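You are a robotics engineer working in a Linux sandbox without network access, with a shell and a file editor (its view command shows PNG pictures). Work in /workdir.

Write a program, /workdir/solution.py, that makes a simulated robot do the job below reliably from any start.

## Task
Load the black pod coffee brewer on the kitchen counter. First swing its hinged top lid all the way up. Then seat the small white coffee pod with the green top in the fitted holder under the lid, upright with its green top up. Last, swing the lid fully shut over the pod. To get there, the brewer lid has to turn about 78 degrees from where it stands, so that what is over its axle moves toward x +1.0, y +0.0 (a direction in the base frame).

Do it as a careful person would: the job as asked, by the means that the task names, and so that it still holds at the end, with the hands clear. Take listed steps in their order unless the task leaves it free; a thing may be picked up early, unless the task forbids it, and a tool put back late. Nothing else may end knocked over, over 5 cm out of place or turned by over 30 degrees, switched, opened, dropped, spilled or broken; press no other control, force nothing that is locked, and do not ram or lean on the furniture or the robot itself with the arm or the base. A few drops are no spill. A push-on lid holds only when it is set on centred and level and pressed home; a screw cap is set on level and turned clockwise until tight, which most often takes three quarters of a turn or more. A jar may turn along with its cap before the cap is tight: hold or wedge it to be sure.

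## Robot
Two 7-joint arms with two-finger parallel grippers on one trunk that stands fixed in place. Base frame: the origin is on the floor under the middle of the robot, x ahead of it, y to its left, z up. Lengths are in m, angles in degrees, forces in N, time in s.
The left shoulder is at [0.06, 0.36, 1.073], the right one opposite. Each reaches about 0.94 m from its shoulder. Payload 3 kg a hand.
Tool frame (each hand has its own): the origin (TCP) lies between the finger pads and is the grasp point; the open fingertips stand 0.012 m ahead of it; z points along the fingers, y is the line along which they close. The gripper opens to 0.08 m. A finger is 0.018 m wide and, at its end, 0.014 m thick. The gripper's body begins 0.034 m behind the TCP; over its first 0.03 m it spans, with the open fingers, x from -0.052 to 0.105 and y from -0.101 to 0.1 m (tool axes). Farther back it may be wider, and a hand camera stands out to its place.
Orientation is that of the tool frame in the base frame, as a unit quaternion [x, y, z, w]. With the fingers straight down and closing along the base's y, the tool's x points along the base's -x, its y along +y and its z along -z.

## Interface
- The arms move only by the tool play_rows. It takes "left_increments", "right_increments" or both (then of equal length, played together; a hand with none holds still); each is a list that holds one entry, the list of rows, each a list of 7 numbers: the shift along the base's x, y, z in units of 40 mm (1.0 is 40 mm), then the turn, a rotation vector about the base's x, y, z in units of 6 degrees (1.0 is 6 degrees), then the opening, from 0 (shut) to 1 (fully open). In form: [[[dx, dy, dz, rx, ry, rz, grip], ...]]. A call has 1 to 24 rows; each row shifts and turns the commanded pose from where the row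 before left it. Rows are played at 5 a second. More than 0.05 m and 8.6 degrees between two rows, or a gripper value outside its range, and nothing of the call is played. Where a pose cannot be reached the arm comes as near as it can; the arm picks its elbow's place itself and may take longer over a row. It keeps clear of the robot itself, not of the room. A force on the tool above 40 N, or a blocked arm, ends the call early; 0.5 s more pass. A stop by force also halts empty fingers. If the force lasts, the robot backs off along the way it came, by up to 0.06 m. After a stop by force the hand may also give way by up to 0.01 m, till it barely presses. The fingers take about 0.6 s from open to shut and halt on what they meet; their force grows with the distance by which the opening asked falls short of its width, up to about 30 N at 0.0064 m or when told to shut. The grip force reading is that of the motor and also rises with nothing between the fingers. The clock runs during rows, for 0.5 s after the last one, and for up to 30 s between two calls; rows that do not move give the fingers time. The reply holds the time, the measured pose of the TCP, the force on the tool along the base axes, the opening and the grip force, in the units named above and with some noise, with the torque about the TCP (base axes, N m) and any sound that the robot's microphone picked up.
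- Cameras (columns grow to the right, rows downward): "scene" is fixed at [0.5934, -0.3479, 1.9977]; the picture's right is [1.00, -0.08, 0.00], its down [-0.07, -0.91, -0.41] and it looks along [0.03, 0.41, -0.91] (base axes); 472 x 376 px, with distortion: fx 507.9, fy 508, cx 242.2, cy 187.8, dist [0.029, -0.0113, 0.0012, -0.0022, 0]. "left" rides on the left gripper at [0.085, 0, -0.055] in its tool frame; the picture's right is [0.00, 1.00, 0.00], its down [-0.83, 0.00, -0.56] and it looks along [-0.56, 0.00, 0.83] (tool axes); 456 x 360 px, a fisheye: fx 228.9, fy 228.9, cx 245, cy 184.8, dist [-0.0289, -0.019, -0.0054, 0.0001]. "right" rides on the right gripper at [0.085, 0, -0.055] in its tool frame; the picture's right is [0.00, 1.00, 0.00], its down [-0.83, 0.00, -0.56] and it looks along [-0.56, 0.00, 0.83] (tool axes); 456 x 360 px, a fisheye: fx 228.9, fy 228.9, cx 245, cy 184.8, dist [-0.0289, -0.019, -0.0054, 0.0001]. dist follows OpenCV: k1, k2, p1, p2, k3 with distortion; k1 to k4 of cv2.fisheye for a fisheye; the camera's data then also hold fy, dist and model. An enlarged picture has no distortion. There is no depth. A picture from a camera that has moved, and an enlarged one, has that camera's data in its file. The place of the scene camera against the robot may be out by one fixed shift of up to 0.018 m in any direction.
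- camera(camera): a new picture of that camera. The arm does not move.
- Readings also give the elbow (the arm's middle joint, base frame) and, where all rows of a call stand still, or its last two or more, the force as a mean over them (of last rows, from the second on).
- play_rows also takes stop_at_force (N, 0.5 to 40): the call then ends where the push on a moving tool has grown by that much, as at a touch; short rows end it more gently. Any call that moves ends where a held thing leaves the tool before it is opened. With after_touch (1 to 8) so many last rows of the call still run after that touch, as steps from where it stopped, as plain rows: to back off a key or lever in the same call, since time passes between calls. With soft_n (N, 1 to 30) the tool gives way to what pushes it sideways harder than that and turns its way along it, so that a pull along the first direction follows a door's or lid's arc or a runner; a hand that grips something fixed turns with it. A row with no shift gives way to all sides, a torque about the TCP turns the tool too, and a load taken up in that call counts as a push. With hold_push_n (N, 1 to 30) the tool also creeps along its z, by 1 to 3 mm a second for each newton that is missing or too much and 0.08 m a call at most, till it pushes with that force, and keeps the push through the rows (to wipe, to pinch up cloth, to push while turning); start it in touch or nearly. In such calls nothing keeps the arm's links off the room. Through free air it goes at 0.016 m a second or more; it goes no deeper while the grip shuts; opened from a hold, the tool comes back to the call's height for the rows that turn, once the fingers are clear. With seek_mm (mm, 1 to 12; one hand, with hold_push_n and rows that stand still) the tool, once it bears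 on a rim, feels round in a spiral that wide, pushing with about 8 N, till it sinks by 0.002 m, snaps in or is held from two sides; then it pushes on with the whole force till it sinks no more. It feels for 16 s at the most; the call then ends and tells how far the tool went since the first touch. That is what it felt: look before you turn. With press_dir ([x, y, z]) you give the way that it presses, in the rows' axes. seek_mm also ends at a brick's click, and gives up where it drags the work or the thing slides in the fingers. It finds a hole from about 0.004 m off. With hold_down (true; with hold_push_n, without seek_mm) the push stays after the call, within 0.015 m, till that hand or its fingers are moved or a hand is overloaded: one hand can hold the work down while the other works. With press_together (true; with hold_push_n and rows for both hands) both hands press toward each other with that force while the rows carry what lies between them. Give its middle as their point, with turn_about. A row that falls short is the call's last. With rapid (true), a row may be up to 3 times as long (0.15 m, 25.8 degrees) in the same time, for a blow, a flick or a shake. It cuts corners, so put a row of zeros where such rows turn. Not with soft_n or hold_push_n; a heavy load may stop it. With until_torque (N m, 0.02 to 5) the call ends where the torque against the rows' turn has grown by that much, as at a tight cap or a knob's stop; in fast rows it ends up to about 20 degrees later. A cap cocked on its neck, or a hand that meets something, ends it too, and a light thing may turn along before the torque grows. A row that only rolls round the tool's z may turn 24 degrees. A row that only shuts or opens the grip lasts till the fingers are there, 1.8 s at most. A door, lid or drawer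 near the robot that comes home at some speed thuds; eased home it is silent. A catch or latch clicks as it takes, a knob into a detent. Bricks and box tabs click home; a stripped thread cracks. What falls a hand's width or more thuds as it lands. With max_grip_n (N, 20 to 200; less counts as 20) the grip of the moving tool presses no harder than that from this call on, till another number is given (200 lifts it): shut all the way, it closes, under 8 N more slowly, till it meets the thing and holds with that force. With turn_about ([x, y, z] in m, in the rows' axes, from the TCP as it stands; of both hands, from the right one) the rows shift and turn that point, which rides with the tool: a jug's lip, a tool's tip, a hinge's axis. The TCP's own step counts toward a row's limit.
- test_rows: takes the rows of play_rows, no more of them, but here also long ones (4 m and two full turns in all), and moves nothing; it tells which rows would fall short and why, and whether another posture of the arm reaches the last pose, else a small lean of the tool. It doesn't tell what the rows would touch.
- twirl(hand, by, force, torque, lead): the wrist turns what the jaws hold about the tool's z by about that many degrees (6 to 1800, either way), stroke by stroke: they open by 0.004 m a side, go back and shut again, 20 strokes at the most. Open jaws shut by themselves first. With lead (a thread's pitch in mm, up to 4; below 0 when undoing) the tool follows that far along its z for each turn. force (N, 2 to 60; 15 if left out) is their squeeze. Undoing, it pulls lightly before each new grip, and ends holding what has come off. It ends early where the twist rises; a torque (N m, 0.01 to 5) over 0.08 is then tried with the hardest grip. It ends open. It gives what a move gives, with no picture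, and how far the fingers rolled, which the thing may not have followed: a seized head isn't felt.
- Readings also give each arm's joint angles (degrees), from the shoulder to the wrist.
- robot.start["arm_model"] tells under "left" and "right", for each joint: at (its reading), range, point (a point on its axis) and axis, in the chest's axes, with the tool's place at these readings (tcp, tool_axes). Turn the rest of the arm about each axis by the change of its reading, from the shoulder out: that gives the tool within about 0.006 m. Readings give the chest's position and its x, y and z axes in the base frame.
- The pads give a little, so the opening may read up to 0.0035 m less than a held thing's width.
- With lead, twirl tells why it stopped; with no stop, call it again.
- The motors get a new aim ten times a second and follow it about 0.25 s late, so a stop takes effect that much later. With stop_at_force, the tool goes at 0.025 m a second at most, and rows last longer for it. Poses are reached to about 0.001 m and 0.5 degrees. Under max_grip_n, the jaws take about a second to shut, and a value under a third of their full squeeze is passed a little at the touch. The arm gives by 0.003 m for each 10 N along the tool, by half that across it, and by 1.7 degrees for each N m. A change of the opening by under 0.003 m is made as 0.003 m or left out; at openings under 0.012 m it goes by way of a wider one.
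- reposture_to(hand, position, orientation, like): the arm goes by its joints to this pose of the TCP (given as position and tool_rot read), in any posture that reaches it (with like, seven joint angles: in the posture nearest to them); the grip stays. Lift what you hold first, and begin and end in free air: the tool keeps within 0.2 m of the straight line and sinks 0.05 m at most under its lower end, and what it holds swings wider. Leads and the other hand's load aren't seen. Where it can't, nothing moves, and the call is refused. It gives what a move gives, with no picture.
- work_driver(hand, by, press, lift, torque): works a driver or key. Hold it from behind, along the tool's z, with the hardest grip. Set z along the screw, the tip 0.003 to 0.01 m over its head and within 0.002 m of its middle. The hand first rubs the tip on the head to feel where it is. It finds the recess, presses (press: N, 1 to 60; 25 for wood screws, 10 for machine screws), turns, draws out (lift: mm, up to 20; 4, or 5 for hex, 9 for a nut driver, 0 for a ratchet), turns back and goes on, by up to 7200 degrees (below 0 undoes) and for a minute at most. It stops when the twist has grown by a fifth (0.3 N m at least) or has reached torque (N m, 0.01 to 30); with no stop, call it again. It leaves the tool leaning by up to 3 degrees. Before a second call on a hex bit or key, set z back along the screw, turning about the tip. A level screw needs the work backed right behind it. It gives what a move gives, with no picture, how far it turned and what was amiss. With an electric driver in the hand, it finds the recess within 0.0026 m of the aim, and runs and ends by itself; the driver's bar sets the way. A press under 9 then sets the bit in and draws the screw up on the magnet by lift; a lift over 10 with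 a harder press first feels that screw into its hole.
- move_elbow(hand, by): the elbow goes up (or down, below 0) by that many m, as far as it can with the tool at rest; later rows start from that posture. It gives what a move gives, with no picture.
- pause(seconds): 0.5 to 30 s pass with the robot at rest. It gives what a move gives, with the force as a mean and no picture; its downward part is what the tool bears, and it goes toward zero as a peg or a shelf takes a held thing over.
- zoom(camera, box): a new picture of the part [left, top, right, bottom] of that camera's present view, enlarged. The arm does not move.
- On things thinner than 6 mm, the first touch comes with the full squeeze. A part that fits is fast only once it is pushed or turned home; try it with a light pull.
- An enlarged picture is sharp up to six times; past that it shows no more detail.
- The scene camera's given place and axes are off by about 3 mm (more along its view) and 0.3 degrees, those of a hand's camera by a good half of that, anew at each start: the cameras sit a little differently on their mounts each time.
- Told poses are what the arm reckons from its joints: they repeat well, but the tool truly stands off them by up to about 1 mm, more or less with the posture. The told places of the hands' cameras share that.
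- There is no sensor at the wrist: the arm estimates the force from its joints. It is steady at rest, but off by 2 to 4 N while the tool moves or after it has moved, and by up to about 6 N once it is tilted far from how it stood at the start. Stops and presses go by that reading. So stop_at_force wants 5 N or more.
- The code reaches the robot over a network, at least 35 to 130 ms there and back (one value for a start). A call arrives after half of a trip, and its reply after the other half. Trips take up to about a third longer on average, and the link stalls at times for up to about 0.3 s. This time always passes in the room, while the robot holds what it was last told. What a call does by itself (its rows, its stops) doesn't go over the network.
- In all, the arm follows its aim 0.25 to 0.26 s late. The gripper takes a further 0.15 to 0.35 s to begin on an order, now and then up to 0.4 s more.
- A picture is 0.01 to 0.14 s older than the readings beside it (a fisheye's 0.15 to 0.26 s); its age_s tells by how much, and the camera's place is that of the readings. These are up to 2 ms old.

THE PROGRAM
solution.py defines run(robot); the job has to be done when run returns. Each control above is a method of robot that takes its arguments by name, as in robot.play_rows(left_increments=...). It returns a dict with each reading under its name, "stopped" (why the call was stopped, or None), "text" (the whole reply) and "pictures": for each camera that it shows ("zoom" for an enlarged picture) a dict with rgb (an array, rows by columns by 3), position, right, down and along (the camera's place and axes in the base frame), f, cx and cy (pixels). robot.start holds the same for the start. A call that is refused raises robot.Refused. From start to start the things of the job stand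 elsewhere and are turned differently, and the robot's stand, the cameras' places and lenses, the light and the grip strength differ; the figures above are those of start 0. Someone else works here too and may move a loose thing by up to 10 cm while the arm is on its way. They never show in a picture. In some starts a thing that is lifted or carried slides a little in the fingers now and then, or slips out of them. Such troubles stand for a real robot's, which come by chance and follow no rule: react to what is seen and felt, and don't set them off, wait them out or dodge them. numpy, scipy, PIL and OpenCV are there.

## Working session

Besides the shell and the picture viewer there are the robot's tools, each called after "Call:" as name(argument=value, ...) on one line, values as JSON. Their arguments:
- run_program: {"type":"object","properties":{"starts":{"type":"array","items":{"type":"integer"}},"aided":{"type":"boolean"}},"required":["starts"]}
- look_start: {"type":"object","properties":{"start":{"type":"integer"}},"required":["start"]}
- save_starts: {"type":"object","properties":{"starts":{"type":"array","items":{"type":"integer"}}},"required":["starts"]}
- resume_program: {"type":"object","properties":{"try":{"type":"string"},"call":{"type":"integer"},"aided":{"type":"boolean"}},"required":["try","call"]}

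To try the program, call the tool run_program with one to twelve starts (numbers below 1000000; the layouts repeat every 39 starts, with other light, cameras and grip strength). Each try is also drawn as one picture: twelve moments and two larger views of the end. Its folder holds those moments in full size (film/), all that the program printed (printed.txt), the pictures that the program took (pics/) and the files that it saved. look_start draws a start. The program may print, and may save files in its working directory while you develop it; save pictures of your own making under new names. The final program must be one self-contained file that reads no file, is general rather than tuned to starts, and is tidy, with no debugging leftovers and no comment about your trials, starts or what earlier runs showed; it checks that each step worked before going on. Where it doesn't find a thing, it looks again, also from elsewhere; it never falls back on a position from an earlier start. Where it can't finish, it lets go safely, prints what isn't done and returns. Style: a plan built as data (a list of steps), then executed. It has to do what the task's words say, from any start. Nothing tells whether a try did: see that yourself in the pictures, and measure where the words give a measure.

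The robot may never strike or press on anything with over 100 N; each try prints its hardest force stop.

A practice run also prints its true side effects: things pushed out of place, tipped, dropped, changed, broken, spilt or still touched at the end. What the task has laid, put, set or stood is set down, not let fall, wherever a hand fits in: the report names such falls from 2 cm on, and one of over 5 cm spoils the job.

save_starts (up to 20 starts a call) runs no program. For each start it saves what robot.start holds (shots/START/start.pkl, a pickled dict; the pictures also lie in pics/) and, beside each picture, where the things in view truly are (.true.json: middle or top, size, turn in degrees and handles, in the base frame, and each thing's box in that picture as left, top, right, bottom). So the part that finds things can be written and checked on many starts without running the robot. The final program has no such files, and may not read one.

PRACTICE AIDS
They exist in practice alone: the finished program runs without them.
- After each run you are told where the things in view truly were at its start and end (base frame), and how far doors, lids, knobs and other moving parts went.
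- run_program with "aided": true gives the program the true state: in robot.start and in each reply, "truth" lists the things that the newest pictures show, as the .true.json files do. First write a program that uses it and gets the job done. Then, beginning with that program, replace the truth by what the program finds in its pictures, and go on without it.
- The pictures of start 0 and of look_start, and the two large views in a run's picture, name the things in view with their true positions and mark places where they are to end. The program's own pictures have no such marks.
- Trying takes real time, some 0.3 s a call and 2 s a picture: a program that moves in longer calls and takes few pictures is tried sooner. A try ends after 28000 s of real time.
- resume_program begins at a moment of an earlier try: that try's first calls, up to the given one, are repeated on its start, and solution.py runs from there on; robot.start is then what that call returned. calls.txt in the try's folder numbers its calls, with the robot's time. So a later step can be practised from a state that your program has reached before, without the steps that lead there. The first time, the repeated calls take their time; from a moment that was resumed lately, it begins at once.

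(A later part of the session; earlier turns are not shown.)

```bash
cd /workdir && sed -n 880,1260p solution.py
```

```text
        for hand in self.hands:
            with contextlib.suppress(Trouble):
                if not hand.is_at(hand.lookout):
                    hand.set_opening(max(hand.opening + 0.012, HANDLE_OPENING))
                    hand.feel(backed(hand.pose, 0.05), force=15, step=0.01)
                    self.park(hand)

    # ------------------------------------------------------------ finding the brewer

    def find_brewer(self):
        self.lamp_sights = self.search_lamps()
        self.clear_hands()
        self.brewer = Brewer(meeting_point(self.lamp_sights))
        self.lid_hand = hand = min(self.hands, key=lambda hand: np.linalg.norm(hand.shoulder - self.brewer.lamp))
        self.room = Room(self.brewer, [hand.camera.look() for hand in self.hands])
        self.go(hand, make_pose(self.brewer.at([-0.2, 0, 0.365]), 30))
        self.brewer.heading = heading_from_handle(self.sight_lamps(hand))

    def search_lamps(self):
        """Lines through the lamp, from the first place where a closer look bears out the first sight."""
        for shift in ([0, 0, 0], [0.06, 0, -0.06], [0, 0.1, -0.12], [0, -0.1, -0.12]):
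            for hand in reversed(self.hands):
                self.clear_hands()
                if any(shift):
                    hand.move(shifted(hand.lookout, shift))
                for heading in (0, 35, -35):
                    ahead = hand.pose[:3] + 0.35 * level_direction(heading) - 0.2 * UP
                    glimpse = lamp_lines(hand.camera.close_up(ahead, 0.22))
                    lines = glimpse and lamp_lines(hand.camera.close_up(meeting_point(glimpse), 0.08))
                    if lines:
                        return lines
        raise Trouble("the brewer is not in sight")

    def sight_lamps(self, hand):
        """Adds another sight of the lamps to those that fix the brewer's place; returns the picture."""
        view = hand.camera.close_up(self.brewer.at([-0.125, 0, 0.24]), 0.08)
        lines = lamp_lines(view)
        if not lines or np.linalg.norm(meeting_point(lines) - meeting_point(self.lamp_sights + lines)) > 0.02:
            self.lamp_sights = []
            raise Trouble("the brewer's lamps are not where they were")
        self.lamp_sights += lines
        self.brewer.lamp = meeting_point(self.lamp_sights)
        return view

    def follow_brewer(self, hand):
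        """Moves the known place of the brewer along the counter, if this hand's camera clearly sees it elsewhere."""
        lines = lamp_lines(hand.camera.close_up(self.brewer.lamp, 0.06)) or lamp_lines(hand.camera.look())
        if not lines:
            raise Trouble("the brewer's lamps are not in sight")
        height = self.brewer.lamp[2]
        seen = np.mean([eye + ray * (height - eye[2]) / ray[2] for eye, ray in lines], axis=0)
        if np.linalg.norm(seen - self.brewer.lamp) > 0.008:
            self.brewer.lamp = seen

    def brewer_is_found(self):
        return len(self.lamp_sights) > 2

    # ------------------------------------------------------------ the lid

    def handle_pose(self, angle, back=0.005):
        """Fingers above and below the handle's bar, nearly level when the lid is shut."""
        tilt = 80 - 22 * angle / Brewer.LID_UP
        return backed(make_pose(self.brewer.bar(angle), tilt, self.brewer.heading, 90 * self.lid_hand.side), back)

    def handle_arc(self, start, end, spacing):
        return [self.handle_pose(angle) for angle in np.linspace(start, end, 2 + int(abs(end - start) / spacing))]

    def angle_in_hand(self):
        return self.brewer.bar_angle(backed(self.lid_hand.pose, -0.005)[:3])

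    def face_handle(self):
        """Goes before the handle and returns the lid's angle: as it was last felt, unless the picture differs."""
        hand, brewer = self.lid_hand, self.brewer
        hand.asked_opening = HANDLE_OPENING
        for _ in range(3):
            if not hand.is_at(self.handle_pose(brewer.lid, 0.06)):
                self.go(hand, self.handle_pose(brewer.lid, 0.06))
            if not self.bar_felt and brewer.lid < 5:
                self.sight_lamps(hand)
            view, angles = hand.camera.look(), np.arange(-3, 85, 0.25)
            scores = np.array([handle_likeness(view, brewer, angle) for angle in angles])
            if scores[np.abs(angles - brewer.lid) < 4].max() > min(HANDLE_LIKENESS, 0.8 * scores.max()):
                return brewer.lid
            brewer.lid = float(np.clip(angles[scores.argmax()], 0, Brewer.LID_UP))
        raise Trouble("the lid's handle is not in sight")

    def take_handle(self):
        """Shuts the fingers on the handle's bar; returns the lid's angle."""
        hand, angle = self.lid_hand, self.face_handle()
        unfelt = not self.bar_felt and angle == 0
        if unfelt:
            self.feel_bar_distance()
        if hand.feel(self.handle_pose(angle), force=10, step=0.015):
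            raise Trouble("the fingers met something on their way to the handle")
        if unfelt:
            self.feel_bar_height()
        self.lid_at_stop = False
        if not 0.007 < hand.set_opening(0) < 0.014:
            raise Trouble("the handle is not between the fingers")
        return angle

    def feel_bar_distance(self):
        """Touches the bar with the shut fingertips: that places the brewer better than the cameras do."""
        hand, touching = self.lid_hand, FINGERTIP_REACH + Brewer.BAR_RADIUS - PAD_GIVE
        hand.asked_opening = 0
        hand.move(self.handle_pose(0, touching + 0.014), step=0.008)
        if not hand.feel(self.handle_pose(0, touching - 0.019), force=6, step=0.0015):
            raise Trouble("the handle is not before the fingertips")
        forward = level_direction(self.brewer.heading)
        self.brewer.lamp = self.brewer.lamp + forward * (forward @ (hand.pose - self.handle_pose(0, touching))[:3])
        hand.move(self.handle_pose(0, touching + 0.005))
        hand.set_opening(HANDLE_OPENING + 0.01)

    def feel_bar_height(self):
        """Rests the upper finger on the bar, which tells the brewer's height."""
        hand, centred = self.lid_hand, self.handle_pose(0)
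        if not hand.feel(shifted(centred, -0.028 * UP), force=6, step=0.002):
            raise Trouble("the handle is not under the finger")
        error = hand.pose[2] - centred[2] + hand.opening / 2 - Brewer.BAR_RADIUS + PAD_GIVE
        self.brewer.lamp = self.brewer.lamp + error * UP
        self.bar_felt = True
        hand.move(self.handle_pose(0))

    def loosen_grip(self):
        """Lets the bar turn and slide between the fingers."""
        self.lid_hand.set_opening(self.lid_hand.opening + 0.004)

    def swing_lid(self, end):
        try:
            self.lid_hand.move(*self.handle_arc(self.angle_in_hand(), end, 4), step=0.012)
        finally:
            self.brewer.lid = float(np.clip(self.angle_in_hand(), 0, Brewer.LID_UP))

    def press_lid(self, beyond, force):
        """Leads the handle slowly toward an angle beyond the lid's range, till it resists; returns the angle."""
        resisted = self.lid_hand.feel(*self.handle_arc(self.angle_in_hand(), beyond, 1), force=force)
        self.lid_at_stop = resisted or self.lid_hand.heard_click
        if not self.lid_at_stop:
            raise Trouble("the handle has slipped from the fingers")
        return self.angle_in_hand()

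    def open_lid(self):
        if not self.brewer_is_found():
            self.find_brewer()
        hand, angle = self.lid_hand, self.take_handle()
        self.loosen_grip()
        self.swing_lid(max(angle, Brewer.LID_UP - 9))
        for force in (6, 10, 18):
            if self.press_lid(Brewer.LID_UP + 7, force) > Brewer.LID_UP - 2:
                break
        eased = self.angle_in_hand() - 0.7
        self.brewer.lid = min(eased, Brewer.LID_UP)
        hand.move(self.handle_pose(eased))
        hand.move(self.handle_pose(eased, 0.06), step=0.012)

    def close_lid(self):
        """The fingers pull the lid off its stop with a firm grip, for they cannot hook behind the bar there."""
        hand, angle = self.lid_hand, self.take_handle()
        self.swing_lid(min(angle, 55))
        self.loosen_grip()
        self.swing_lid(min(angle, 9))
        latched = False
        for force in (7, 14, 26):
            home = self.press_lid(-7, force) < 0.5
            latched = latched or hand.heard_click
            if home and latched:
                break
        self.brewer.lid = max(self.angle_in_hand(), 0.0)
        hand.move(self.handle_pose(self.brewer.lid))
        hand.set_opening(HANDLE_OPENING)
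        hand.move(self.handle_pose(self.brewer.lid, 0.06), step=0.02)

    def lid_is_up(self):
        return self.lid_at_stop and self.face_handle() > Brewer.LID_UP - 2.5

    def lid_is_shut(self):
        return self.lid_at_stop and self.face_handle() < 1

    # ------------------------------------------------------------ finding the pod

    def sights(self, views):
        """Cameras with their pictures of the counter: those at hand first, then from other places."""
        yield from zip([hand.camera for hand in self.hands], views)
        yield self.scene, self.scene.look()
        for hand, aside in itertools.product(self.hands, (0.22, 0.45)):
            with contextlib.suppress(Trouble):
                self.go(hand, make_pose(self.brewer.at([-0.2, aside * hand.side, 0.3]), 15))
                yield hand.camera, hand.camera.look()

    def examine(self, camera, place, support):
        """The pod that a close-up of this place shows best, with its score."""
        return PodMatcher(camera.close_up(place, 0.075), camera.finger_shapes()).resting_pod(place, support)

    def find_pod(self):
        """Finds the pod and maps the counter round it."""
        self.clear_hands()
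        views = [hand.camera.look() for hand in self.hands]
        best_score, best = POD_LIKENESS, None
        for count, (camera, view) in enumerate(self.sights(views)):
            for place, support in pod_hints(view, self.brewer)[:6]:
                score, pod = self.examine(camera, place, support)
                score -= 0.15 * sum(np.linalg.norm(pod.centre - false) < 0.03 for false in self.false_pods)
                if score > best_score:
                    best_score, best = score, pod
                if best_score > SURE_POD_LIKENESS:
                    break
            if best_score > SURE_POD_LIKENESS or best and count >= 2:
                self.map_counter(views, best)
                return best
        raise Trouble("the pod is not in sight")

    def map_counter(self, views, pod):
        """Maps the free space, with closer looks from two sides if the pod stands near something."""
        self.room = Room(self.brewer, views, pod)
        if self.room.clutter_gap(pod.centre[None])[0] < 0.11:
            hand = min(self.hands, key=lambda hand: np.linalg.norm(hand.shoulder - pod.centre))
            for heading in (-20, 45):
                with contextlib.suppress(Trouble):
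                    self.go(hand, make_pose(pod.centre + 0.26 * UP - 0.15 * level_direction(heading), 15, heading))
                    views = views + [hand.camera.look()]
            self.room = Room(self.brewer, views, pod)

    # ------------------------------------------------------------ moving the pod

    def plan_transfer(self, pod):
        """The cheapest next move of the pod that the arm can really make, with the way to its beginning."""
        def price(transfer):
            return transfer.price + REPEAT_PRICE * sum(alike(transfer, tried) for tried in self.tried_transfers)

        for transfer in sorted(Planner(self.room, self.hands).transfers(pod), key=price)[:30]:
            hand, pick, lifted = transfer.hand, transfer.pick, shifted(transfer.pick, LIFT)
            approach = self.way(hand, hand.pose, shifted(pick, HOVER), after=[pick])
            if approach and self.way(hand, lifted, self.waiting_pose(transfer), True,
                                     [*approach, pick, lifted], [transfer.place]):
                self.tried_transfers.append(transfer)
                return transfer
        self.false_pods.append(pod.centre)
        raise Trouble("no hand can take the pod where it is")

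    def waiting_pose(self, transfer):
        return over_holder(self.brewer, transfer.place) if transfer.seats else shifted(transfer.place, LIFT)

    def pick_up(self, pod):
        """Takes the pod, following it if it is not where it was seen; returns the transfer that has begun."""
        for _ in range(3):
            transfer = self.plan_transfer(pod)
            hand = transfer.hand
            hand.asked_opening = FULL_OPENING
            self.go(hand, shifted(transfer.pick, HOVER))
            score, seen = self.examine(hand.camera, pod.centre, pod.support)
            shift, planned, pod = seen.centre - pod.centre, pod, seen
            if score < (POD_LIKENESS if np.linalg.norm(shift) < 0.03 else SURE_POD_LIKENESS):
                self.false_pods.append(planned.centre)
                raise Trouble("the pod is no longer where it was seen")
            if pod.rests_like(planned) and np.linalg.norm(shift) < 0.015:
                break
        else:
            raise Trouble("the pod does not stay in place")
        pick = shifted(transfer.pick, shift)
        hand.move(shifted(pick, HOVER))
        if hand.feel(pick, force=8, step=0.01) and hand.pose[2] > pick[2] + 0.003:
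            raise Trouble("the hand met something on its way down to the pod")
        hand.set_opening(0)
        self.carried = transfer
        self.check_grip(hand)
        hand.move(shifted(pick, LIFT), step=0.015)
        return transfer

    def check_grip(self, hand):
        if not 0.024 < hand.set_opening(0) < 0.048:
            raise Trouble("the pod is not in the hand")

    def release(self, hand):
        hand.move(shifted(hand.pose, 0.001 * UP))
        width = hand.opening
        hand.set_opening(width + 0.003)
        hand.set_opening(width + 0.022)
        self.carried = None

    def put_down(self, hand, place):
        """Lowers the pod till it touches the counter, and lets go of it."""
        hand.feel(shifted(place, -0.008 * UP), force=6, step=0.002)
        self.release(hand)
        hand.move(shifted(place, HOVER), step=0.015)

    def held_pod(self, hand, hold):
        """The pod as the hand's camera sees it hang in the fingers."""
        heading = heading_of(hand.pose[3:5])
        centre = hand.pose[:3] + hold.back * level_direction(heading) - hold.above * UP
        matcher = PodMatcher(hand.camera.close_up(centre, 0.06), hand.camera.finger_shapes())
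        score, pod = matcher.hanging_pod(centre, heading)
        if score < POD_LIKENESS or abs(pod.pitch) > 20:
            raise Trouble("the pod does not hang upright in the fingers")
        return pod

    def put_in_holder(self, hand, hold):
        """Lowers the pod into the holder till the fingers touch the deck, and lets go of it."""
        self.follow_brewer(hand)
        pod = self.held_pod(hand, hold)
        offset = rotation_of(hand.pose).inv().apply(pod.centre - hand.pose[:3])
        seat = self.brewer.at(Brewer.HOLDER + Pod.HEIGHT / 2 * UP)
        pose = hand.pose.copy()
        pose[3:5] = unit(pose[3:5]) * np.clip(hold.tilt - pod.pitch, min(hold.tilt, 33), max(hold.tilt, 43))
        pose[:3] = seat - rotation_of(pose).apply(offset)
        depth = Brewer.DECK_HEIGHT - Brewer.HOLDER[2]
        hand.move(shifted(pose, (depth + 0.012) * UP), step=0.01)
        hand.feel(pose, force=6, step=0.003)
        if hand.pose[2] - pose[2] > depth - 0.018:
            hand.move(shifted(pose, (depth + 0.02) * UP))
            raise Trouble("the pod did not go into the holder")
        self.check_grip(hand)
        self.release(hand)
        hand.move(over_holder(self.brewer, hand.pose), step=0.015)

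    def seat_pod(self):
        """Brings the pod to the holder, first standing it up or handing it on by way of the counter if need be."""
        for _ in range(5):
            transfer = self.pick_up(self.find_pod())
            hand = transfer.hand
            self.go(hand, self.waiting_pose(transfer), laden=True)
            self.check_grip(hand)
            if transfer.seats:
                return self.put_in_holder(hand, transfer.hold)
            self.put_down(hand, transfer.place)
        raise Trouble("the pod cannot be brought to the holder")

    def pod_is_seated(self):
        """Whether the whole green top shows in the holder, level and at the depth of a seated pod."""
        hand, brewer = self.lid_hand, self.brewer
        self.go(hand, make_pose(brewer.at([-0.11, 0, 0.37]), 32, brewer.heading))
        self.follow_brewer(hand)
        top = brewer.at(Brewer.HOLDER + Pod.HEIGHT * UP)
        view = hand.camera.close_up(top, 0.07)
        spots = np.mgrid[-0.05:0.05:101j, -0.05:0.05:101j, 0:0:1j].transpose(1, 2, 3, 0)[:, :, 0]
        green = ndimage.binary_fill_holes(ndimage.binary_opening(view.sample(view.tint(1, 0, 2), top + spots) > 0.1))
        share = green.sum() * 0.001 ** 2 / (math.pi * Pod.TOP_RADIUS ** 2)
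        return 0.7 < share < 1.2 and np.abs(spots[green].mean(axis=0)).max() < 0.013


# ---------------------------------------------------------------- the plan

Step = namedtuple("Step", "name act check tries")

PLAN = [
    Step("find the brewer", Job.find_brewer, Job.brewer_is_found, 3),
    Step("swing the lid all the way up", Job.open_lid, Job.lid_is_up, 3),
    Step("seat the pod upright in the holder", Job.seat_pod, Job.pod_is_seated, 8),
    Step("swing the lid fully shut", Job.close_lid, Job.lid_is_shut, 3),
    Step("take the hands clear", Job.clear_hands, Job.hands_are_clear, 2),
]


def carry_out(job, step, refused):
    for _ in range(step.tries):
        for action in (step.act, step.check):
            try:
                outcome = action(job)
            except (Trouble, refused) as trouble:
                print(f"{step.name}: {trouble}")
                job.let_go()
                outcome = False
        if outcome:
            return True
    return False


def run(robot):
    job = Job(robot)
    for index, step in enumerate(PLAN):
        if not carry_out(job, step, robot.Refused):
            job.let_go()
            print("Not done:", "; ".join(rest.name for rest in PLAN[index:-1] or [step]))
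            return
    print("Done: the pod is seated and the lid is shut.")
```

Call:
run_program(starts=[96,97,98,99,102,103,105,106,107,108,110,111], aided=false)

```text
start 96: the program ran to its end; ended at 208 s after 122 calls; force stops 0; side effects: none; picture: runs/030_start96/film.png
truly, at the start (base frame, m): brewer lid middle [0.835, -0.12, 1.173], turned to -0.0 degrees (shut 0.0, open 80.0); decaf coffee pod middle [0.841, 0.12, 0.932], turned -178.0 degrees; brew button middle [0.776, -0.16, 1.132], slid to -0.0 (shut 0.0, open 0.003); cup size dial middle [0.772, -0.078, 1.132], turned to 60.0 degrees (shut 0.0, open 120.0)
truly, at the end (base frame, m): brewer lid middle [0.835, -0.12, 1.173], turned to -0.0 degrees (shut 0.0, open 80.0); decaf coffee pod middle [0.83, -0.122, 1.132], turned 87.0 degrees; brew button middle [0.776, -0.16, 1.132], slid to -0.0 (shut 0.0, open 0.003)
truly, parts that move: brewer lid turns from 0 (shut) to 80 (open) degrees: -0 at the start, -0 to 80 on the way, -0 at the end; brew button slides from 0 (shut) to 3 (open) mm: -0 at the start, -0 to -0 on the way, -0 at the end; cup size dial turns from 0 (shut) to 120 (open) degrees: 60 at the start, 60 to 60 on the way, 60 at the end; dishwasher start button slides from 0 (shut) to 3 (open) mm: -0 at the start, -0 to -0 on the way, -0 at the end; dishwasher dial turns from 0 (shut) to 120 (open) degrees: 0 at the start, 0 to 0 on the way, 0 at the end; bug lamp switch turns from 0 (shut) to 40 (open) degrees: -0 at the start, -0 to -0 on the way, -0 at the end; bug lamp tray slides from 0 (shut) to 60 (open) mm: 0 at the start, 0 to 0 on the way, 0 at the end; radio tuning knob turns from 0 (shut) to 240 (open) degrees: 40 at the start,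 40 to 40 on the way, 40 at the end
seat the pod upright in the holder: the right hand did not arrive (stopped in row 15 (right hand): the held thing left the tool; the commanded pose is now the measured one)
seat the pod upright in the holder: the right hand did not arrive (stopped in row 3 (right hand): the held thing left the tool; the commanded pose is now the measured one)
Done: the pod is seated and the lid is shut.

start 97: the program ran to its end; ended at 159 s after 103 calls; force stops 0; side effects: none; picture: runs/030_start97/film.png
truly, at the start (base frame, m): brewer lid middle [0.785, -0.17, 1.173], turned to -0.0 degrees (shut 0.0, open 80.0); decaf coffee pod middle [0.753, 0.247, 0.932], turned 71.0 degrees
truly, at the end (base frame, m): brewer lid middle [0.786, -0.17, 1.173], turned to -0.0 degrees (shut 0.0, open 80.0); decaf coffee pod middle [0.781, -0.166, 1.132], turned 0.0 degrees; brew button middle [0.727, -0.21, 1.132], slid to -0.0 (shut 0.0, open 0.003); cup size dial middle [0.723, -0.128, 1.132], turned to 60.0 degrees (shut 0.0, open 120.0)
truly, parts that move: brewer lid turns from 0 (shut) to 80 (open) degrees: -0 at the start, -0 to 80 on the way, -0 at the end; brew button slides from 0 (shut) to 3 (open) mm: -0 at the start, -0 to -0 on the way, -0 at the end; cup size dial turns from 0 (shut) to 120 (open) degrees: 60 at the start, 60 to 60 on the way, 60 at the end; dishwasher start button slides from 0 (shut) to 3 (open) mm: -0 at the start, -0 to -0 on the way, -0 at the end; dishwasher dial turns from 0 (shut) to 120 (open) degrees: 0 at the start, 0 to 0 on the way, 0 at the end; bug lamp switch turns from 0 (shut) to 40 (open) degrees: -0 at the start, -0 to -0 on the way, -0 at the end; radio tuning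 knob turns from 0 (shut) to 240 (open) degrees: 40 at the start, 40 to 40 on the way, 40 at the end; radio power button slides from 0 (shut) to 3 (open) mm: -0 at the start, -0 to -0 on the way, -0 at the end
Done: the pod is seated and the lid is shut.

start 98: the program ran to its end; ended at 118 s after 74 calls; force stops 0; side effects: none; picture: runs/030_start98/film.png
truly, at the start (base frame, m): brewer lid middle [0.785, -0.12, 1.173], turned to -0.0 degrees (shut 0.0, open 80.0); decaf coffee pod middle [0.713, 0.257, 0.932], turned -70.0 degrees
truly, at the end (base frame, m): brewer lid middle [0.786, -0.12, 1.173], turned to -0.0 degrees (shut 0.0, open 80.0); decaf coffee pod middle [0.78, -0.121, 1.132], turned -91.0 degrees; brew button middle [0.726, -0.16, 1.132], slid to -0.0 (shut 0.0, open 0.003); cup size dial middle [0.723, -0.078, 1.132], turned to 60.0 degrees (shut 0.0, open 120.0)
truly, parts that move: brewer lid turns from 0 (shut) to 80 (open) degrees: -0 at the start, -0 to 80 on the way, -0 at the end; brew button slides from 0 (shut) to 3 (open) mm: -0 at the start, -0 to -0 on the way, -0 at the end; cup size dial turns from 0 (shut) to 120 (open) degrees: 60 at the start, 60 to 60 on the way, 60 at the end; dishwasher start button slides from 0 (shut) to 3 (open) mm: -0 at the start, -0 to -0 on the way, -0 at the end; dishwasher dial turns from 0 (shut) to 120 (open) degrees: 0 at the start, 0 to 0 on the way, 0 at the end; bug lamp switch turns from 0 (shut) to 40 (open) degrees: -0 at the start, -0 to -0 on the way, -0 at the end; radio tuning knob turns from 0 (shut) to 240 (open) degrees: 40 at the start, 40 to 40 on the way, 40 at the end; towel chest top drawer slides from 0 (shut) to 370 (open) mm: 0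 at the start, 0 to 0 on the way, 0 at the end
Done: the pod is seated and the lid is shut.

start 99: the program ran to its end; ended at 126 s after 79 calls; force stops 0; side effects: none; picture: runs/030_start99/film.png
truly, at the start (base frame, m): brewer lid middle [0.785, -0.07, 1.173], turned to -0.0 degrees (shut 0.0, open 80.0); decaf coffee pod middle [0.68, 0.075, 0.932], turned 23.0 degrees
truly, at the end (base frame, m): brewer lid middle [0.786, -0.07, 1.173], turned to -0.0 degrees (shut 0.0, open 80.0); decaf coffee pod middle [0.778, -0.064, 1.132], turned 91.0 degrees; brew button middle [0.726, -0.11, 1.132], slid to -0.0 (shut 0.0, open 0.003); cup size dial middle [0.723, -0.028, 1.132], turned to 60.0 degrees (shut 0.0, open 120.0)
truly, parts that move: brewer lid turns from 0 (shut) to 80 (open) degrees: -0 at the start, -0 to 80 on the way, -0 at the end; brew button slides from 0 (shut) to 3 (open) mm: -0 at the start, -0 to -0 on the way, -0 at the end; cup size dial turns from 0 (shut) to 120 (open) degrees: 60 at the start, 60 to 60 on the way, 60 at the end; dishwasher start button slides from 0 (shut) to 3 (open) mm: -0 at the start, -0 to -0 on the way, -0 at the end; dishwasher dial turns from 0 (shut) to 120 (open) degrees: 0 at the start, 0 to 0 on the way, 0 at the end; bug lamp switch turns from 0 (shut) to 40 (open) degrees: -0 at the start, -0 to -0 on the way, -0 at the end; dishwasher door turns from 0 (shut) to 90 (open) degrees: 0 at the start, 0 to 0 on the way, 0 at the end
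Done: the pod is seated and the lid is shut.

start 102: the program ran to its end; ended at 122 s after 75 calls; force stops 0; side effects: none; picture: runs/030_start102/film.png
truly, at the start (base frame, m): brewer lid middle [0.785, -0.12, 1.173], turned to -0.0 degrees (shut 0.0, open 80.0); decaf coffee pod middle [0.662, 0.222, 0.932], turned 80.0 degrees; brew button middle [0.726, -0.16, 1.132], slid to -0.0 (shut 0.0, open 0.003)
truly, at the end (base frame, m): brewer lid middle [0.785, -0.12, 1.173], turned to -0.0 degrees (shut 0.0, open 80.0); decaf coffee pod middle [0.78, -0.121, 1.132], turned -2.0 degrees; brew button middle [0.726, -0.16, 1.132], slid to -0.0 (shut 0.0, open 0.003); cup size dial middle [0.722, -0.078, 1.132], turned to 60.0 degrees (shut 0.0, open 120.0)
truly, parts that move: brewer lid turns from 0 (shut) to 80 (open) degrees: -0 at the start, -0 to 80 on the way, -0 at the end; brew button slides from 0 (shut) to 3 (open) mm: -0 at the start, -0 to -0 on the way, -0 at the end; cup size dial turns from 0 (shut) to 120 (open) degrees: 60 at the start, 60 to 60 on the way, 60 at the end; dishwasher start button slides from 0 (shut) to 3 (open) mm: -0 at the start, -0 to -0 on the way, -0 at the end; dishwasher dial turns from 0 (shut) to 120 (open) degrees: 0 at the start, 0 to 0 on the way, 0 at the end; bug lamp switch turns from 0 (shut) to 40 (open) degrees: -0 at the start, -0 to -0 on the way, -0 at the end; radio tuning knob turns from 0 (shut) to 240 (open) degrees: 40 at the start, 40 to 40 on the way, 40 at the end; towel chest top drawer slides from 0 (shut) to 370 (open) mm: 0 at the start, 0 to 0 on the way, 0 at the end
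Done: the pod is seated and the lid is shut.

start 103: the program ran to its end; ended at 244 s after 159 calls; force stops 0; side effects: none; picture: runs/030_start103/film.png
truly, at the start (base frame, m): brewer lid middle [0.785, -0.17, 1.173], turned to -0.0 degrees (shut 0.0, open 80.0); decaf coffee pod middle [0.762, 0.281, 0.932], turned -149.0 degrees
truly, at the end (base frame, m): brewer lid middle [0.785, -0.17, 1.173], turned to -0.0 degrees (shut 0.0, open 80.0); decaf coffee pod middle [0.78, -0.169, 1.132], turned 176.0 degrees; brew button middle [0.726, -0.21, 1.132], slid to -0.0 (shut 0.0, open 0.003); cup size dial middle [0.722, -0.128, 1.132], turned to 60.0 degrees (shut 0.0, open 120.0)
truly, parts that move: brewer lid turns from 0 (shut) to 80 (open) degrees: -0 at the start, -0 to 80 on the way, -0 at the end; brew button slides from 0 (shut) to 3 (open) mm: -0 at the start, -0 to -0 on the way, -0 at the end; cup size dial turns from 0 (shut) to 120 (open) degrees: 60 at the start, 60 to 60 on the way, 60 at the end; dishwasher start button slides from 0 (shut) to 3 (open) mm: -0 at the start, -0 to -0 on the way, -0 at the end; dishwasher dial turns from 0 (shut) to 120 (open) degrees: 0 at the start, 0 to 0 on the way, 0 at the end; bug lamp switch turns from 0 (shut) to 40 (open) degrees: -0 at the start, -0 to -0 on the way, -0 at the end; radio tuning knob turns from 0 (shut) to 240 (open) degrees: 40 at the start, 40 to 40 on the way, 40 at the end; radio power button slides from 0 (shut) to 3 (open) mm: -0 at the start, -0 to -0 on the way, -0 at the end
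seat the pod upright in the holder: the pod is not in the hand
seat the pod upright in the holder: the pod is not in the hand
Done: the pod is seated and the lid is shut.

start 105: the program ran to its end; ended at 122 s after 74 calls; force stops 0; side effects: none; picture: runs/030_start105/film.png
truly, at the start (base frame, m): brewer lid middle [0.835, -0.07, 1.173], turned to -0.0 degrees (shut 0.0, open 80.0); decaf coffee pod middle [0.795, 0.137, 0.932], turned -43.0 degrees
truly, at the end (base frame, m): brewer lid middle [0.836, -0.07, 1.173], turned to -0.0 degrees (shut 0.0, open 80.0); decaf coffee pod middle [0.837, -0.071, 1.132], turned -91.0 degrees
truly, parts that move: brewer lid turns from 0 (shut) to 80 (open) degrees: -0 at the start, -0 to 80 on the way, -0 at the end; cup size dial turns from 0 (shut) to 120 (open) degrees: 60 at the start, 60 to 60 on the way, 60 at the end; brew button slides from 0 (shut) to 3 (open) mm: -0 at the start, -0 to -0 on the way, -0 at the end; dishwasher start button slides from 0 (shut) to 3 (open) mm: -0 at the start, -0 to -0 on the way, -0 at the end; dishwasher dial turns from 0 (shut) to 120 (open) degrees: 0 at the start, 0 to 0 on the way, 0 at the end; bug lamp switch turns from 0 (shut) to 40 (open) degrees: -0 at the start, -0 to -0 on the way, -0 at the end; bug lamp tray slides from 0 (shut) to 60 (open) mm: 0 at the start, 0 to 0 on the way, 0 at the end; radio tuning knob turns from 0 (shut) to 240 (open) degrees: 40 at the start, 40 to 40 on the way, 40 at the end
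Done: the pod is seated and the lid is shut.

start 106: the program ran to its end; ended at 158 s after 96 calls; force stops 0; side effects: none; picture: runs/030_start106/film.png
truly, at the start (base frame, m): brewer lid middle [0.785, -0.17, 1.173], turned to -0.0 degrees (shut 0.0, open 80.0); decaf coffee pod middle [0.877, 0.126, 0.932], turned 64.0 degrees
truly, at the end (base frame, m): brewer lid middle [0.786, -0.17, 1.173], turned to -0.0 degrees (shut 0.0, open 80.0); decaf coffee pod middle [0.787, -0.171, 1.132], turned -10.0 degrees; brew button middle [0.726, -0.21, 1.132], slid to -0.0 (shut 0.0, open 0.003); cup size dial middle [0.723, -0.128, 1.132], turned to 60.0 degrees (shut 0.0, open 120.0)
truly, parts that move: brewer lid turns from 0 (shut) to 80 (open) degrees: -0 at the start, -0 to 80 on the way, -0 at the end; brew button slides from 0 (shut) to 3 (open) mm: -0 at the start, -0 to -0 on the way, -0 at the end; cup size dial turns from 0 (shut) to 120 (open) degrees: 60 at the start, 60 to 60 on the way, 60 at the end; dishwasher start button slides from 0 (shut) to 3 (open) mm: -0 at the start, -0 to -0 on the way, -0 at the end; dishwasher dial turns from 0 (shut) to 120 (open) degrees: 0 at the start, 0 to 0 on the way, 0 at the end; bug lamp switch turns from 0 (shut) to 40 (open) degrees: -0 at the start, -0 to -0 on the way, -0 at the end; bug lamp tray slides from 0 (shut) to 60 (open) mm: 0 at the start, 0 to 0 on the way, 0 at the end; radio tuning knob turns from 0 (shut) to 240 (open) degrees: 40 at the start, 40 to 40 on the way, 40 at the end
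Done: the pod is seated and the lid is shut.

start 107: the program ran to its end; ended at 120 s after 75 calls; force stops 0; side effects: none; picture: runs/030_start107/film.png
truly, at the start (base frame, m): brewer lid middle [0.735, -0.12, 1.173], turned to -0.0 degrees (shut 0.0, open 80.0); decaf coffee pod middle [0.796, 0.146, 0.932], turned -32.0 degrees
truly, at the end (base frame, m): brewer lid middle [0.735, -0.12, 1.173], turned to -0.0 degrees (shut 0.0, open 80.0); decaf coffee pod middle [0.733, -0.123, 1.132], turned -5.0 degrees; brew button middle [0.676, -0.16, 1.132], slid to -0.0 (shut 0.0, open 0.003); cup size dial middle [0.672, -0.078, 1.132], turned to 60.0 degrees (shut 0.0, open 120.0)
truly, parts that move: brewer lid turns from 0 (shut) to 80 (open) degrees: -0 at the start, -0 to 80 on the way, -0 at the end; brew button slides from 0 (shut) to 3 (open) mm: -0 at the start, -0 to -0 on the way, -0 at the end; cup size dial turns from 0 (shut) to 120 (open) degrees: 60 at the start, 60 to 60 on the way, 60 at the end; dishwasher start button slides from 0 (shut) to 3 (open) mm: -0 at the start, -0 to -0 on the way, -0 at the end; dishwasher dial turns from 0 (shut) to 120 (open) degrees: 0 at the start, 0 to 0 on the way, 0 at the end; bug lamp switch turns from 0 (shut) to 40 (open) degrees: -0 at the start, -0 to -0 on the way, -0 at the end; bug lamp tray slides from 0 (shut) to 60 (open) mm: 0 at the start, 0 to 0 on the way, 0 at the end; radio tuning knob turns from 0 (shut) to 240 (open) degrees: 40 at the start, 40 to 40 on the way, 40 at the end
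Done: the pod is seated and the lid is shut.

start 108: the program ran to its end; ended at 160 s after 102 calls; force stops 0; side effects: none; picture: runs/030_start108/film.png
truly, at the start (base frame, m): brewer lid middle [0.785, -0.12, 1.173], turned to -0.0 degrees (shut 0.0, open 80.0); decaf coffee pod middle [0.722, 0.285, 0.932], turned 117.0 degrees; brew button middle [0.726, -0.16, 1.132], slid to -0.0 (shut 0.0, open 0.003); cup size dial middle [0.722, -0.078, 1.132], turned to 60.0 degrees (shut 0.0, open 120.0)
truly, at the end (base frame, m): brewer lid middle [0.786, -0.12, 1.173], turned to -0.0 degrees (shut 0.0, open 80.0); decaf coffee pod middle [0.783, -0.122, 1.132], turned -1.0 degrees; brew button middle [0.726, -0.16, 1.132], slid to -0.0 (shut 0.0, open 0.003); cup size dial middle [0.723, -0.078, 1.132], turned to 60.0 degrees (shut 0.0, open 120.0)
truly, parts that move: brewer lid turns from 0 (shut) to 80 (open) degrees: -0 at the start, -0 to 80 on the way, -0 at the end; brew button slides from 0 (shut) to 3 (open) mm: -0 at the start, -0 to -0 on the way, -0 at the end; cup size dial turns from 0 (shut) to 120 (open) degrees: 60 at the start, 60 to 60 on the way, 60 at the end; dishwasher start button slides from 0 (shut) to 3 (open) mm: -0 at the start, -0 to -0 on the way, -0 at the end; dishwasher dial turns from 0 (shut) to 120 (open) degrees: 0 at the start, 0 to 0 on the way, 0 at the end; bug lamp switch turns from 0 (shut) to 40 (open) degrees: -0 at the start, -0 to -0 on the way, -0 at the end; radio tuning knob turns from 0 (shut) to 240 (open) degrees: 40 at the start, 40 to 40 on the way, 40 at the end; towel chest top drawer slides from 0 (shut) to 370 (open) mm: 0 at the start, 0 to 0 on the way, 0 at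 the end
Done: the pod is seated and the lid is shut.

start 110: the program ran to its end; ended at 149 s after 92 calls; force stops 0; side effects: none; picture: runs/030_start110/film.png
truly, at the start (base frame, m): brewer lid middle [0.735, -0.12, 1.173], turned to -0.0 degrees (shut 0.0, open 80.0); decaf coffee pod middle [0.635, 0.168, 0.932], turned -51.0 degrees; brew button middle [0.676, -0.16, 1.132], slid to -0.0 (shut 0.0, open 0.003); cup size dial middle [0.672, -0.078, 1.132], turned to 60.0 degrees (shut 0.0, open 120.0)
truly, at the end (base frame, m): brewer lid middle [0.735, -0.12, 1.173], turned to -0.0 degrees (shut 0.0, open 80.0); decaf coffee pod middle [0.733, -0.119, 1.132], turned -79.0 degrees; brew button middle [0.676, -0.16, 1.132], slid to -0.0 (shut 0.0, open 0.003); cup size dial middle [0.672, -0.078, 1.132], turned to 60.0 degrees (shut 0.0, open 120.0)
truly, parts that move: brewer lid turns from 0 (shut) to 80 (open) degrees: -0 at the start, -0 to 80 on the way, -0 at the end; brew button slides from 0 (shut) to 3 (open) mm: -0 at the start, -0 to -0 on the way, -0 at the end; cup size dial turns from 0 (shut) to 120 (open) degrees: 60 at the start, 60 to 60 on the way, 60 at the end; dishwasher start button slides from 0 (shut) to 3 (open) mm: -0 at the start, -0 to -0 on the way, -0 at the end; dishwasher dial turns from 0 (shut) to 120 (open) degrees: 0 at the start, 0 to 0 on the way, 0 at the end; bug lamp switch turns from 0 (shut) to 40 (open) degrees: -0 at the start, -0 to -0 on the way, -0 at the end; radio tuning knob turns from 0 (shut) to 240 (open) degrees: 40 at the start, 40 to 40 on the way, 40 at the end; towel chest top drawer slides from 0 (shut) to 370 (open) mm: 0 at the start, 0 to 0 on the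 way, 0 at the end
seat the pod upright in the holder: the pod is no longer where it was seen
Done: the pod is seated and the lid is shut.

start 111: the program ran to its end; ended at 130 s after 81 calls; force stops 0; side effects: none; picture: runs/030_start111/film.png
truly, at the start (base frame, m): brewer lid middle [0.785, -0.17, 1.173], turned to -0.0 degrees (shut 0.0, open 80.0); decaf coffee pod middle [0.686, 0.18, 0.932], turned -8.0 degrees
truly, at the end (base frame, m): brewer lid middle [0.786, -0.17, 1.173], turned to -0.0 degrees (shut 0.0, open 80.0); decaf coffee pod middle [0.778, -0.17, 1.132], turned -92.0 degrees; brew button middle [0.726, -0.21, 1.132], slid to -0.0 (shut 0.0, open 0.003); cup size dial middle [0.723, -0.128, 1.132], turned to 60.0 degrees (shut 0.0, open 120.0)
truly, parts that move: brewer lid turns from 0 (shut) to 80 (open) degrees: -0 at the start, -0 to 80 on the way, -0 at the end; brew button slides from 0 (shut) to 3 (open) mm: -0 at the start, -0 to -0 on the way, -0 at the end; cup size dial turns from 0 (shut) to 120 (open) degrees: 60 at the start, 60 to 60 on the way, 60 at the end; dishwasher start button slides from 0 (shut) to 3 (open) mm: -0 at the start, -0 to -0 on the way, -0 at the end; dishwasher dial turns from 0 (shut) to 120 (open) degrees: 0 at the start, 0 to 0 on the way, 0 at the end; bug lamp switch turns from 0 (shut) to 40 (open) degrees: -0 at the start, -0 to -0 on the way, -0 at the end; radio tuning knob turns from 0 (shut) to 240 (open) degrees: 40 at the start, 40 to 40 on the way, 40 at the end; towel chest top drawer slides from 0 (shut) to 370 (open) mm: 0 at the start, 0 to 0 on the way, 0 at the end
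Done: the pod is seated and the lid is shut.
```

View /workdir/runs/030_start103/film.png

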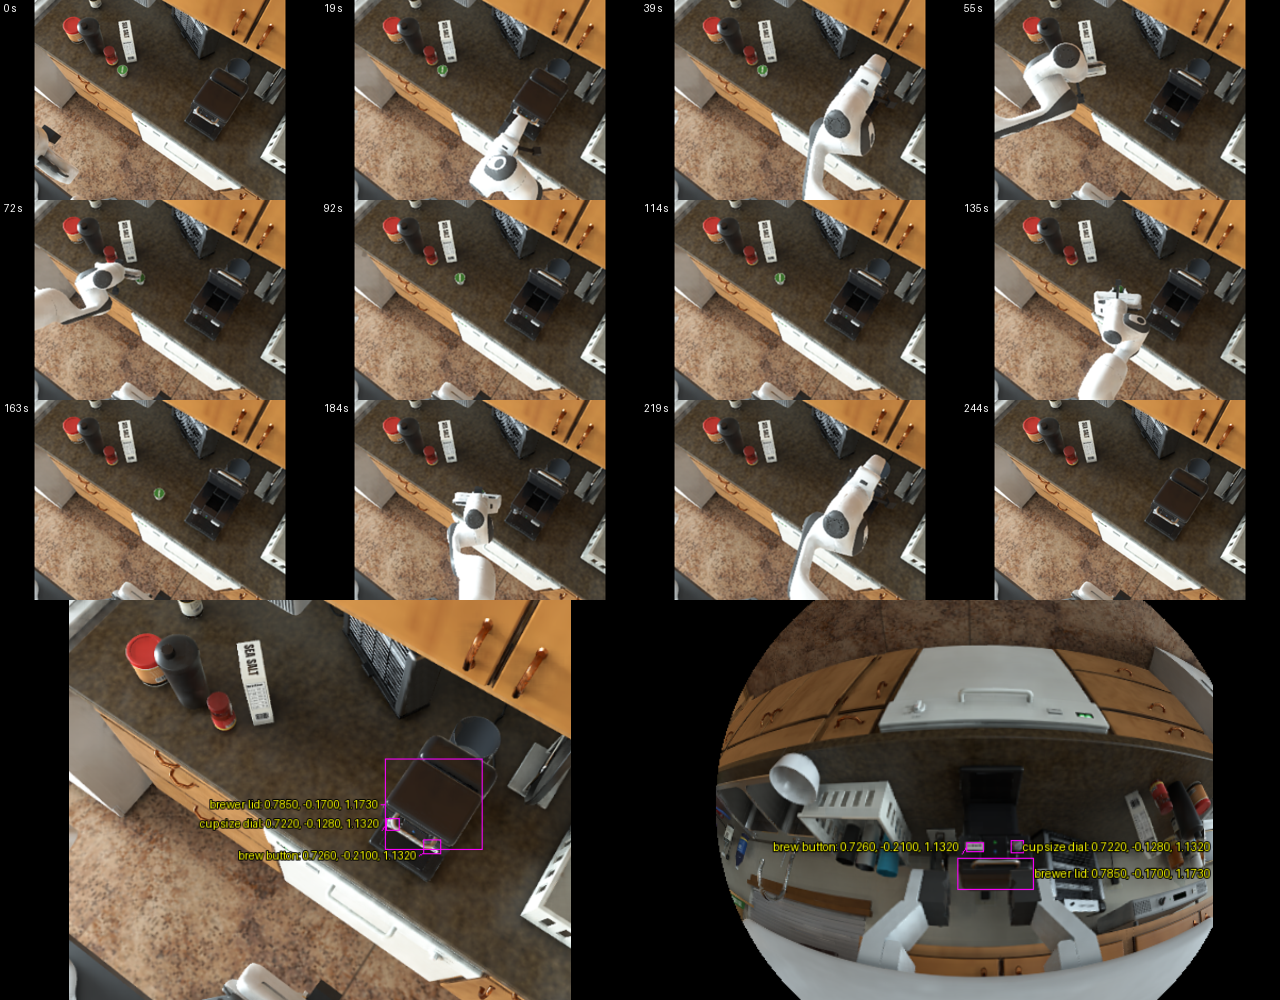

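```bash
cd /workdir && for s in 96 103 110; do echo "== $s"; ls runs/030_start$s | tr '\n' ' '; echo; cut -c1-170 runs/030_start$s/calls.txt | sed -n '30,200p' | grep -v -E "test_rows" | head -130; done | head -260
```

```text
== 96
calls.txt film film.png pics printed.txt solution.py 
30 47.1 s camera
31 47.3 s camera
32 47.5 s zoom
36 58.9 s play_rows
37 59.0 s zoom
38 60.6 s play_rows
39 63.7 s play_rows
40 67.3 s play_rows
41 68.6 s play_rows
42 69.8 s play_rows
44 72.8 s play_rows
45 74.1 s play_rows
46 78.3 s play_rows
47 79.3 s play_rows
48 81.0 s play_rows
49 82.5 s play_rows
50 84.2 s play_rows
52 88.5 s play_rows
53 88.7 s camera
54 88.8 s camera
55 89.0 s zoom
59 100.8 s play_rows
60 100.9 s zoom
61 102.5 s play_rows
62 105.6 s play_rows
63 109.2 s play_rows
64 110.5 s play_rows
65 112.0 s play_rows
67 116.2 s play_rows
68 117.4 s play_rows
69 119.1 s play_rows
70 121.7 s play_rows
72 125.4 s play_rows
74 129.2 s play_rows
75 129.3 s zoom
76 129.5 s zoom
78 133.2 s play_rows
79 133.3 s camera
80 133.5 s camera
81 133.7 s zoom
85 145.5 s play_rows
86 145.7 s zoom
87 147.2 s play_rows
88 150.2 s play_rows
89 153.7 s play_rows
90 154.9 s play_rows
91 156.2 s play_rows
93 159.4 s play_rows
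94 160.7 s play_rows
95 160.8 s zoom
96 161.0 s zoom
97 162.6 s play_rows
98 163.9 s play_rows
99 165.5 s play_rows
100 168.2 s play_rows
102 172.2 s play_rows
104 175.9 s play_rows
105 176.0 s zoom
106 176.2 s zoom
108 180.6 s play_rows
109 180.8 s camera
110 183.7 s play_rows
111 185.8 s play_rows
112 188.2 s play_rows
113 189.5 s play_rows
114 193.0 s play_rows
115 196.2 s play_rows
116 198.8 s play_rows
117 199.8 s play_rows
118 201.5 s play_rows
119 202.9 s play_rows
120 203.1 s camera
122 208.3 s play_rows
== 103
calls.txt film film.png pics printed.txt solution.py 
30 47.0 s camera
31 47.2 s camera
32 47.4 s zoom
34 51.3 s play_rows
35 51.4 s camera
37 54.8 s play_rows
38 55.0 s camera
42 63.9 s play_rows
43 64.0 s zoom
44 65.5 s play_rows
45 68.5 s play_rows
46 72.2 s play_rows
47 73.4 s play_rows
48 74.7 s play_rows
49 76.3 s play_rows
50 78.9 s play_rows
52 83.0 s play_rows
54 86.5 s play_rows
55 86.7 s zoom
56 86.8 s zoom
58 90.3 s play_rows
59 90.4 s camera
60 90.6 s camera
61 90.8 s zoom
63 94.9 s play_rows
64 95.0 s camera
66 98.4 s play_rows
67 98.5 s camera
92 113.9 s play_rows
94 120.1 s play_rows
95 122.7 s play_rows
96 122.8 s zoom
97 124.3 s play_rows
98 127.4 s play_rows
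99 130.5 s play_rows
100 131.7 s play_rows
101 133.2 s play_rows
103 134.9 s play_rows
104 136.2 s play_rows
105 140.6 s play_rows
106 141.6 s play_rows
107 142.8 s play_rows
108 144.3 s play_rows
109 145.9 s play_rows
111 151.8 s play_rows
112 155.3 s play_rows
113 162.7 s reposture_to
114 162.9 s camera
115 163.0 s camera
116 163.2 s zoom
120 175.0 s play_rows
121 175.2 s zoom
122 176.7 s play_rows
123 179.7 s play_rows
124 183.1 s play_rows
125 184.3 s play_rows
126 185.6 s play_rows
128 190.0 s play_rows
129 191.2 s play_rows
130 191.4 s zoom
131 191.5 s zoom
132 193.0 s play_rows
133 196.7 s play_rows
134 197.9 s play_rows
135 199.2 s play_rows
136 200.8 s play_rows
137 203.5 s play_rows
139 207.1 s play_rows
141 210.7 s play_rows
142 210.8 s zoom
143 211.0 s zoom
145 215.4 s play_rows
146 215.5 s camera
147 218.5 s play_rows
148 220.9 s play_rows
149 223.3 s play_rows
150 225.0 s play_rows
151 228.4 s play_rows
152 231.6 s play_rows
153 233.8 s play_rows
154 235.4 s play_rows
155 237.1 s play_rows
156 238.5 s play_rows
157 238.6 s camera
159 243.8 s play_rows
== 110
calls.txt film film.png pics printed.txt solution.py 
30 45.2 s camera
31 45.3 s camera
32 45.5 s zoom
36 57.0 s play_rows
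37 57.2 s zoom
38 58.8 s play_rows
39 61.4 s play_rows
41 65.8 s play_rows
43 69.2 s play_rows
44 69.3 s zoom
45 69.4 s zoom
47 72.9 s play_rows
48 73.1 s camera
49 73.2 s camera
50 73.4 s zoom
54 85.3 s play_rows
55 85.4 s zoom
56 86.9 s play_rows
57 89.9 s play_rows
58 93.3 s play_rows
59 94.6 s play_rows
60 96.2 s play_rows
62 101.6 s play_rows
63 102.9 s play_rows
64 103.0 s zoom
65 103.2 s zoom
66 104.8 s play_rows
67 109.0 s play_rows
68 110.3 s play_rows
69 111.3 s play_rows
70 112.5 s play_rows
71 114.2 s play_rows
72 115.8 s play_rows
74 117.3 s play_rows
75 117.6 s zoom
76 117.7 s zoom
78 122.1 s play_rows
79 122.2 s camera
80 125.2 s play_rows
81 127.4 s play_rows
82 129.8 s play_rows
83 131.2 s play_rows
84 134.7 s play_rows
85 137.8 s play_rows
86 140.0 s play_rows
87 141.0 s play_rows
88 142.5 s play_rows
89 143.9 s play_rows
90 144.0 s camera
92 149.2 s play_rows
```

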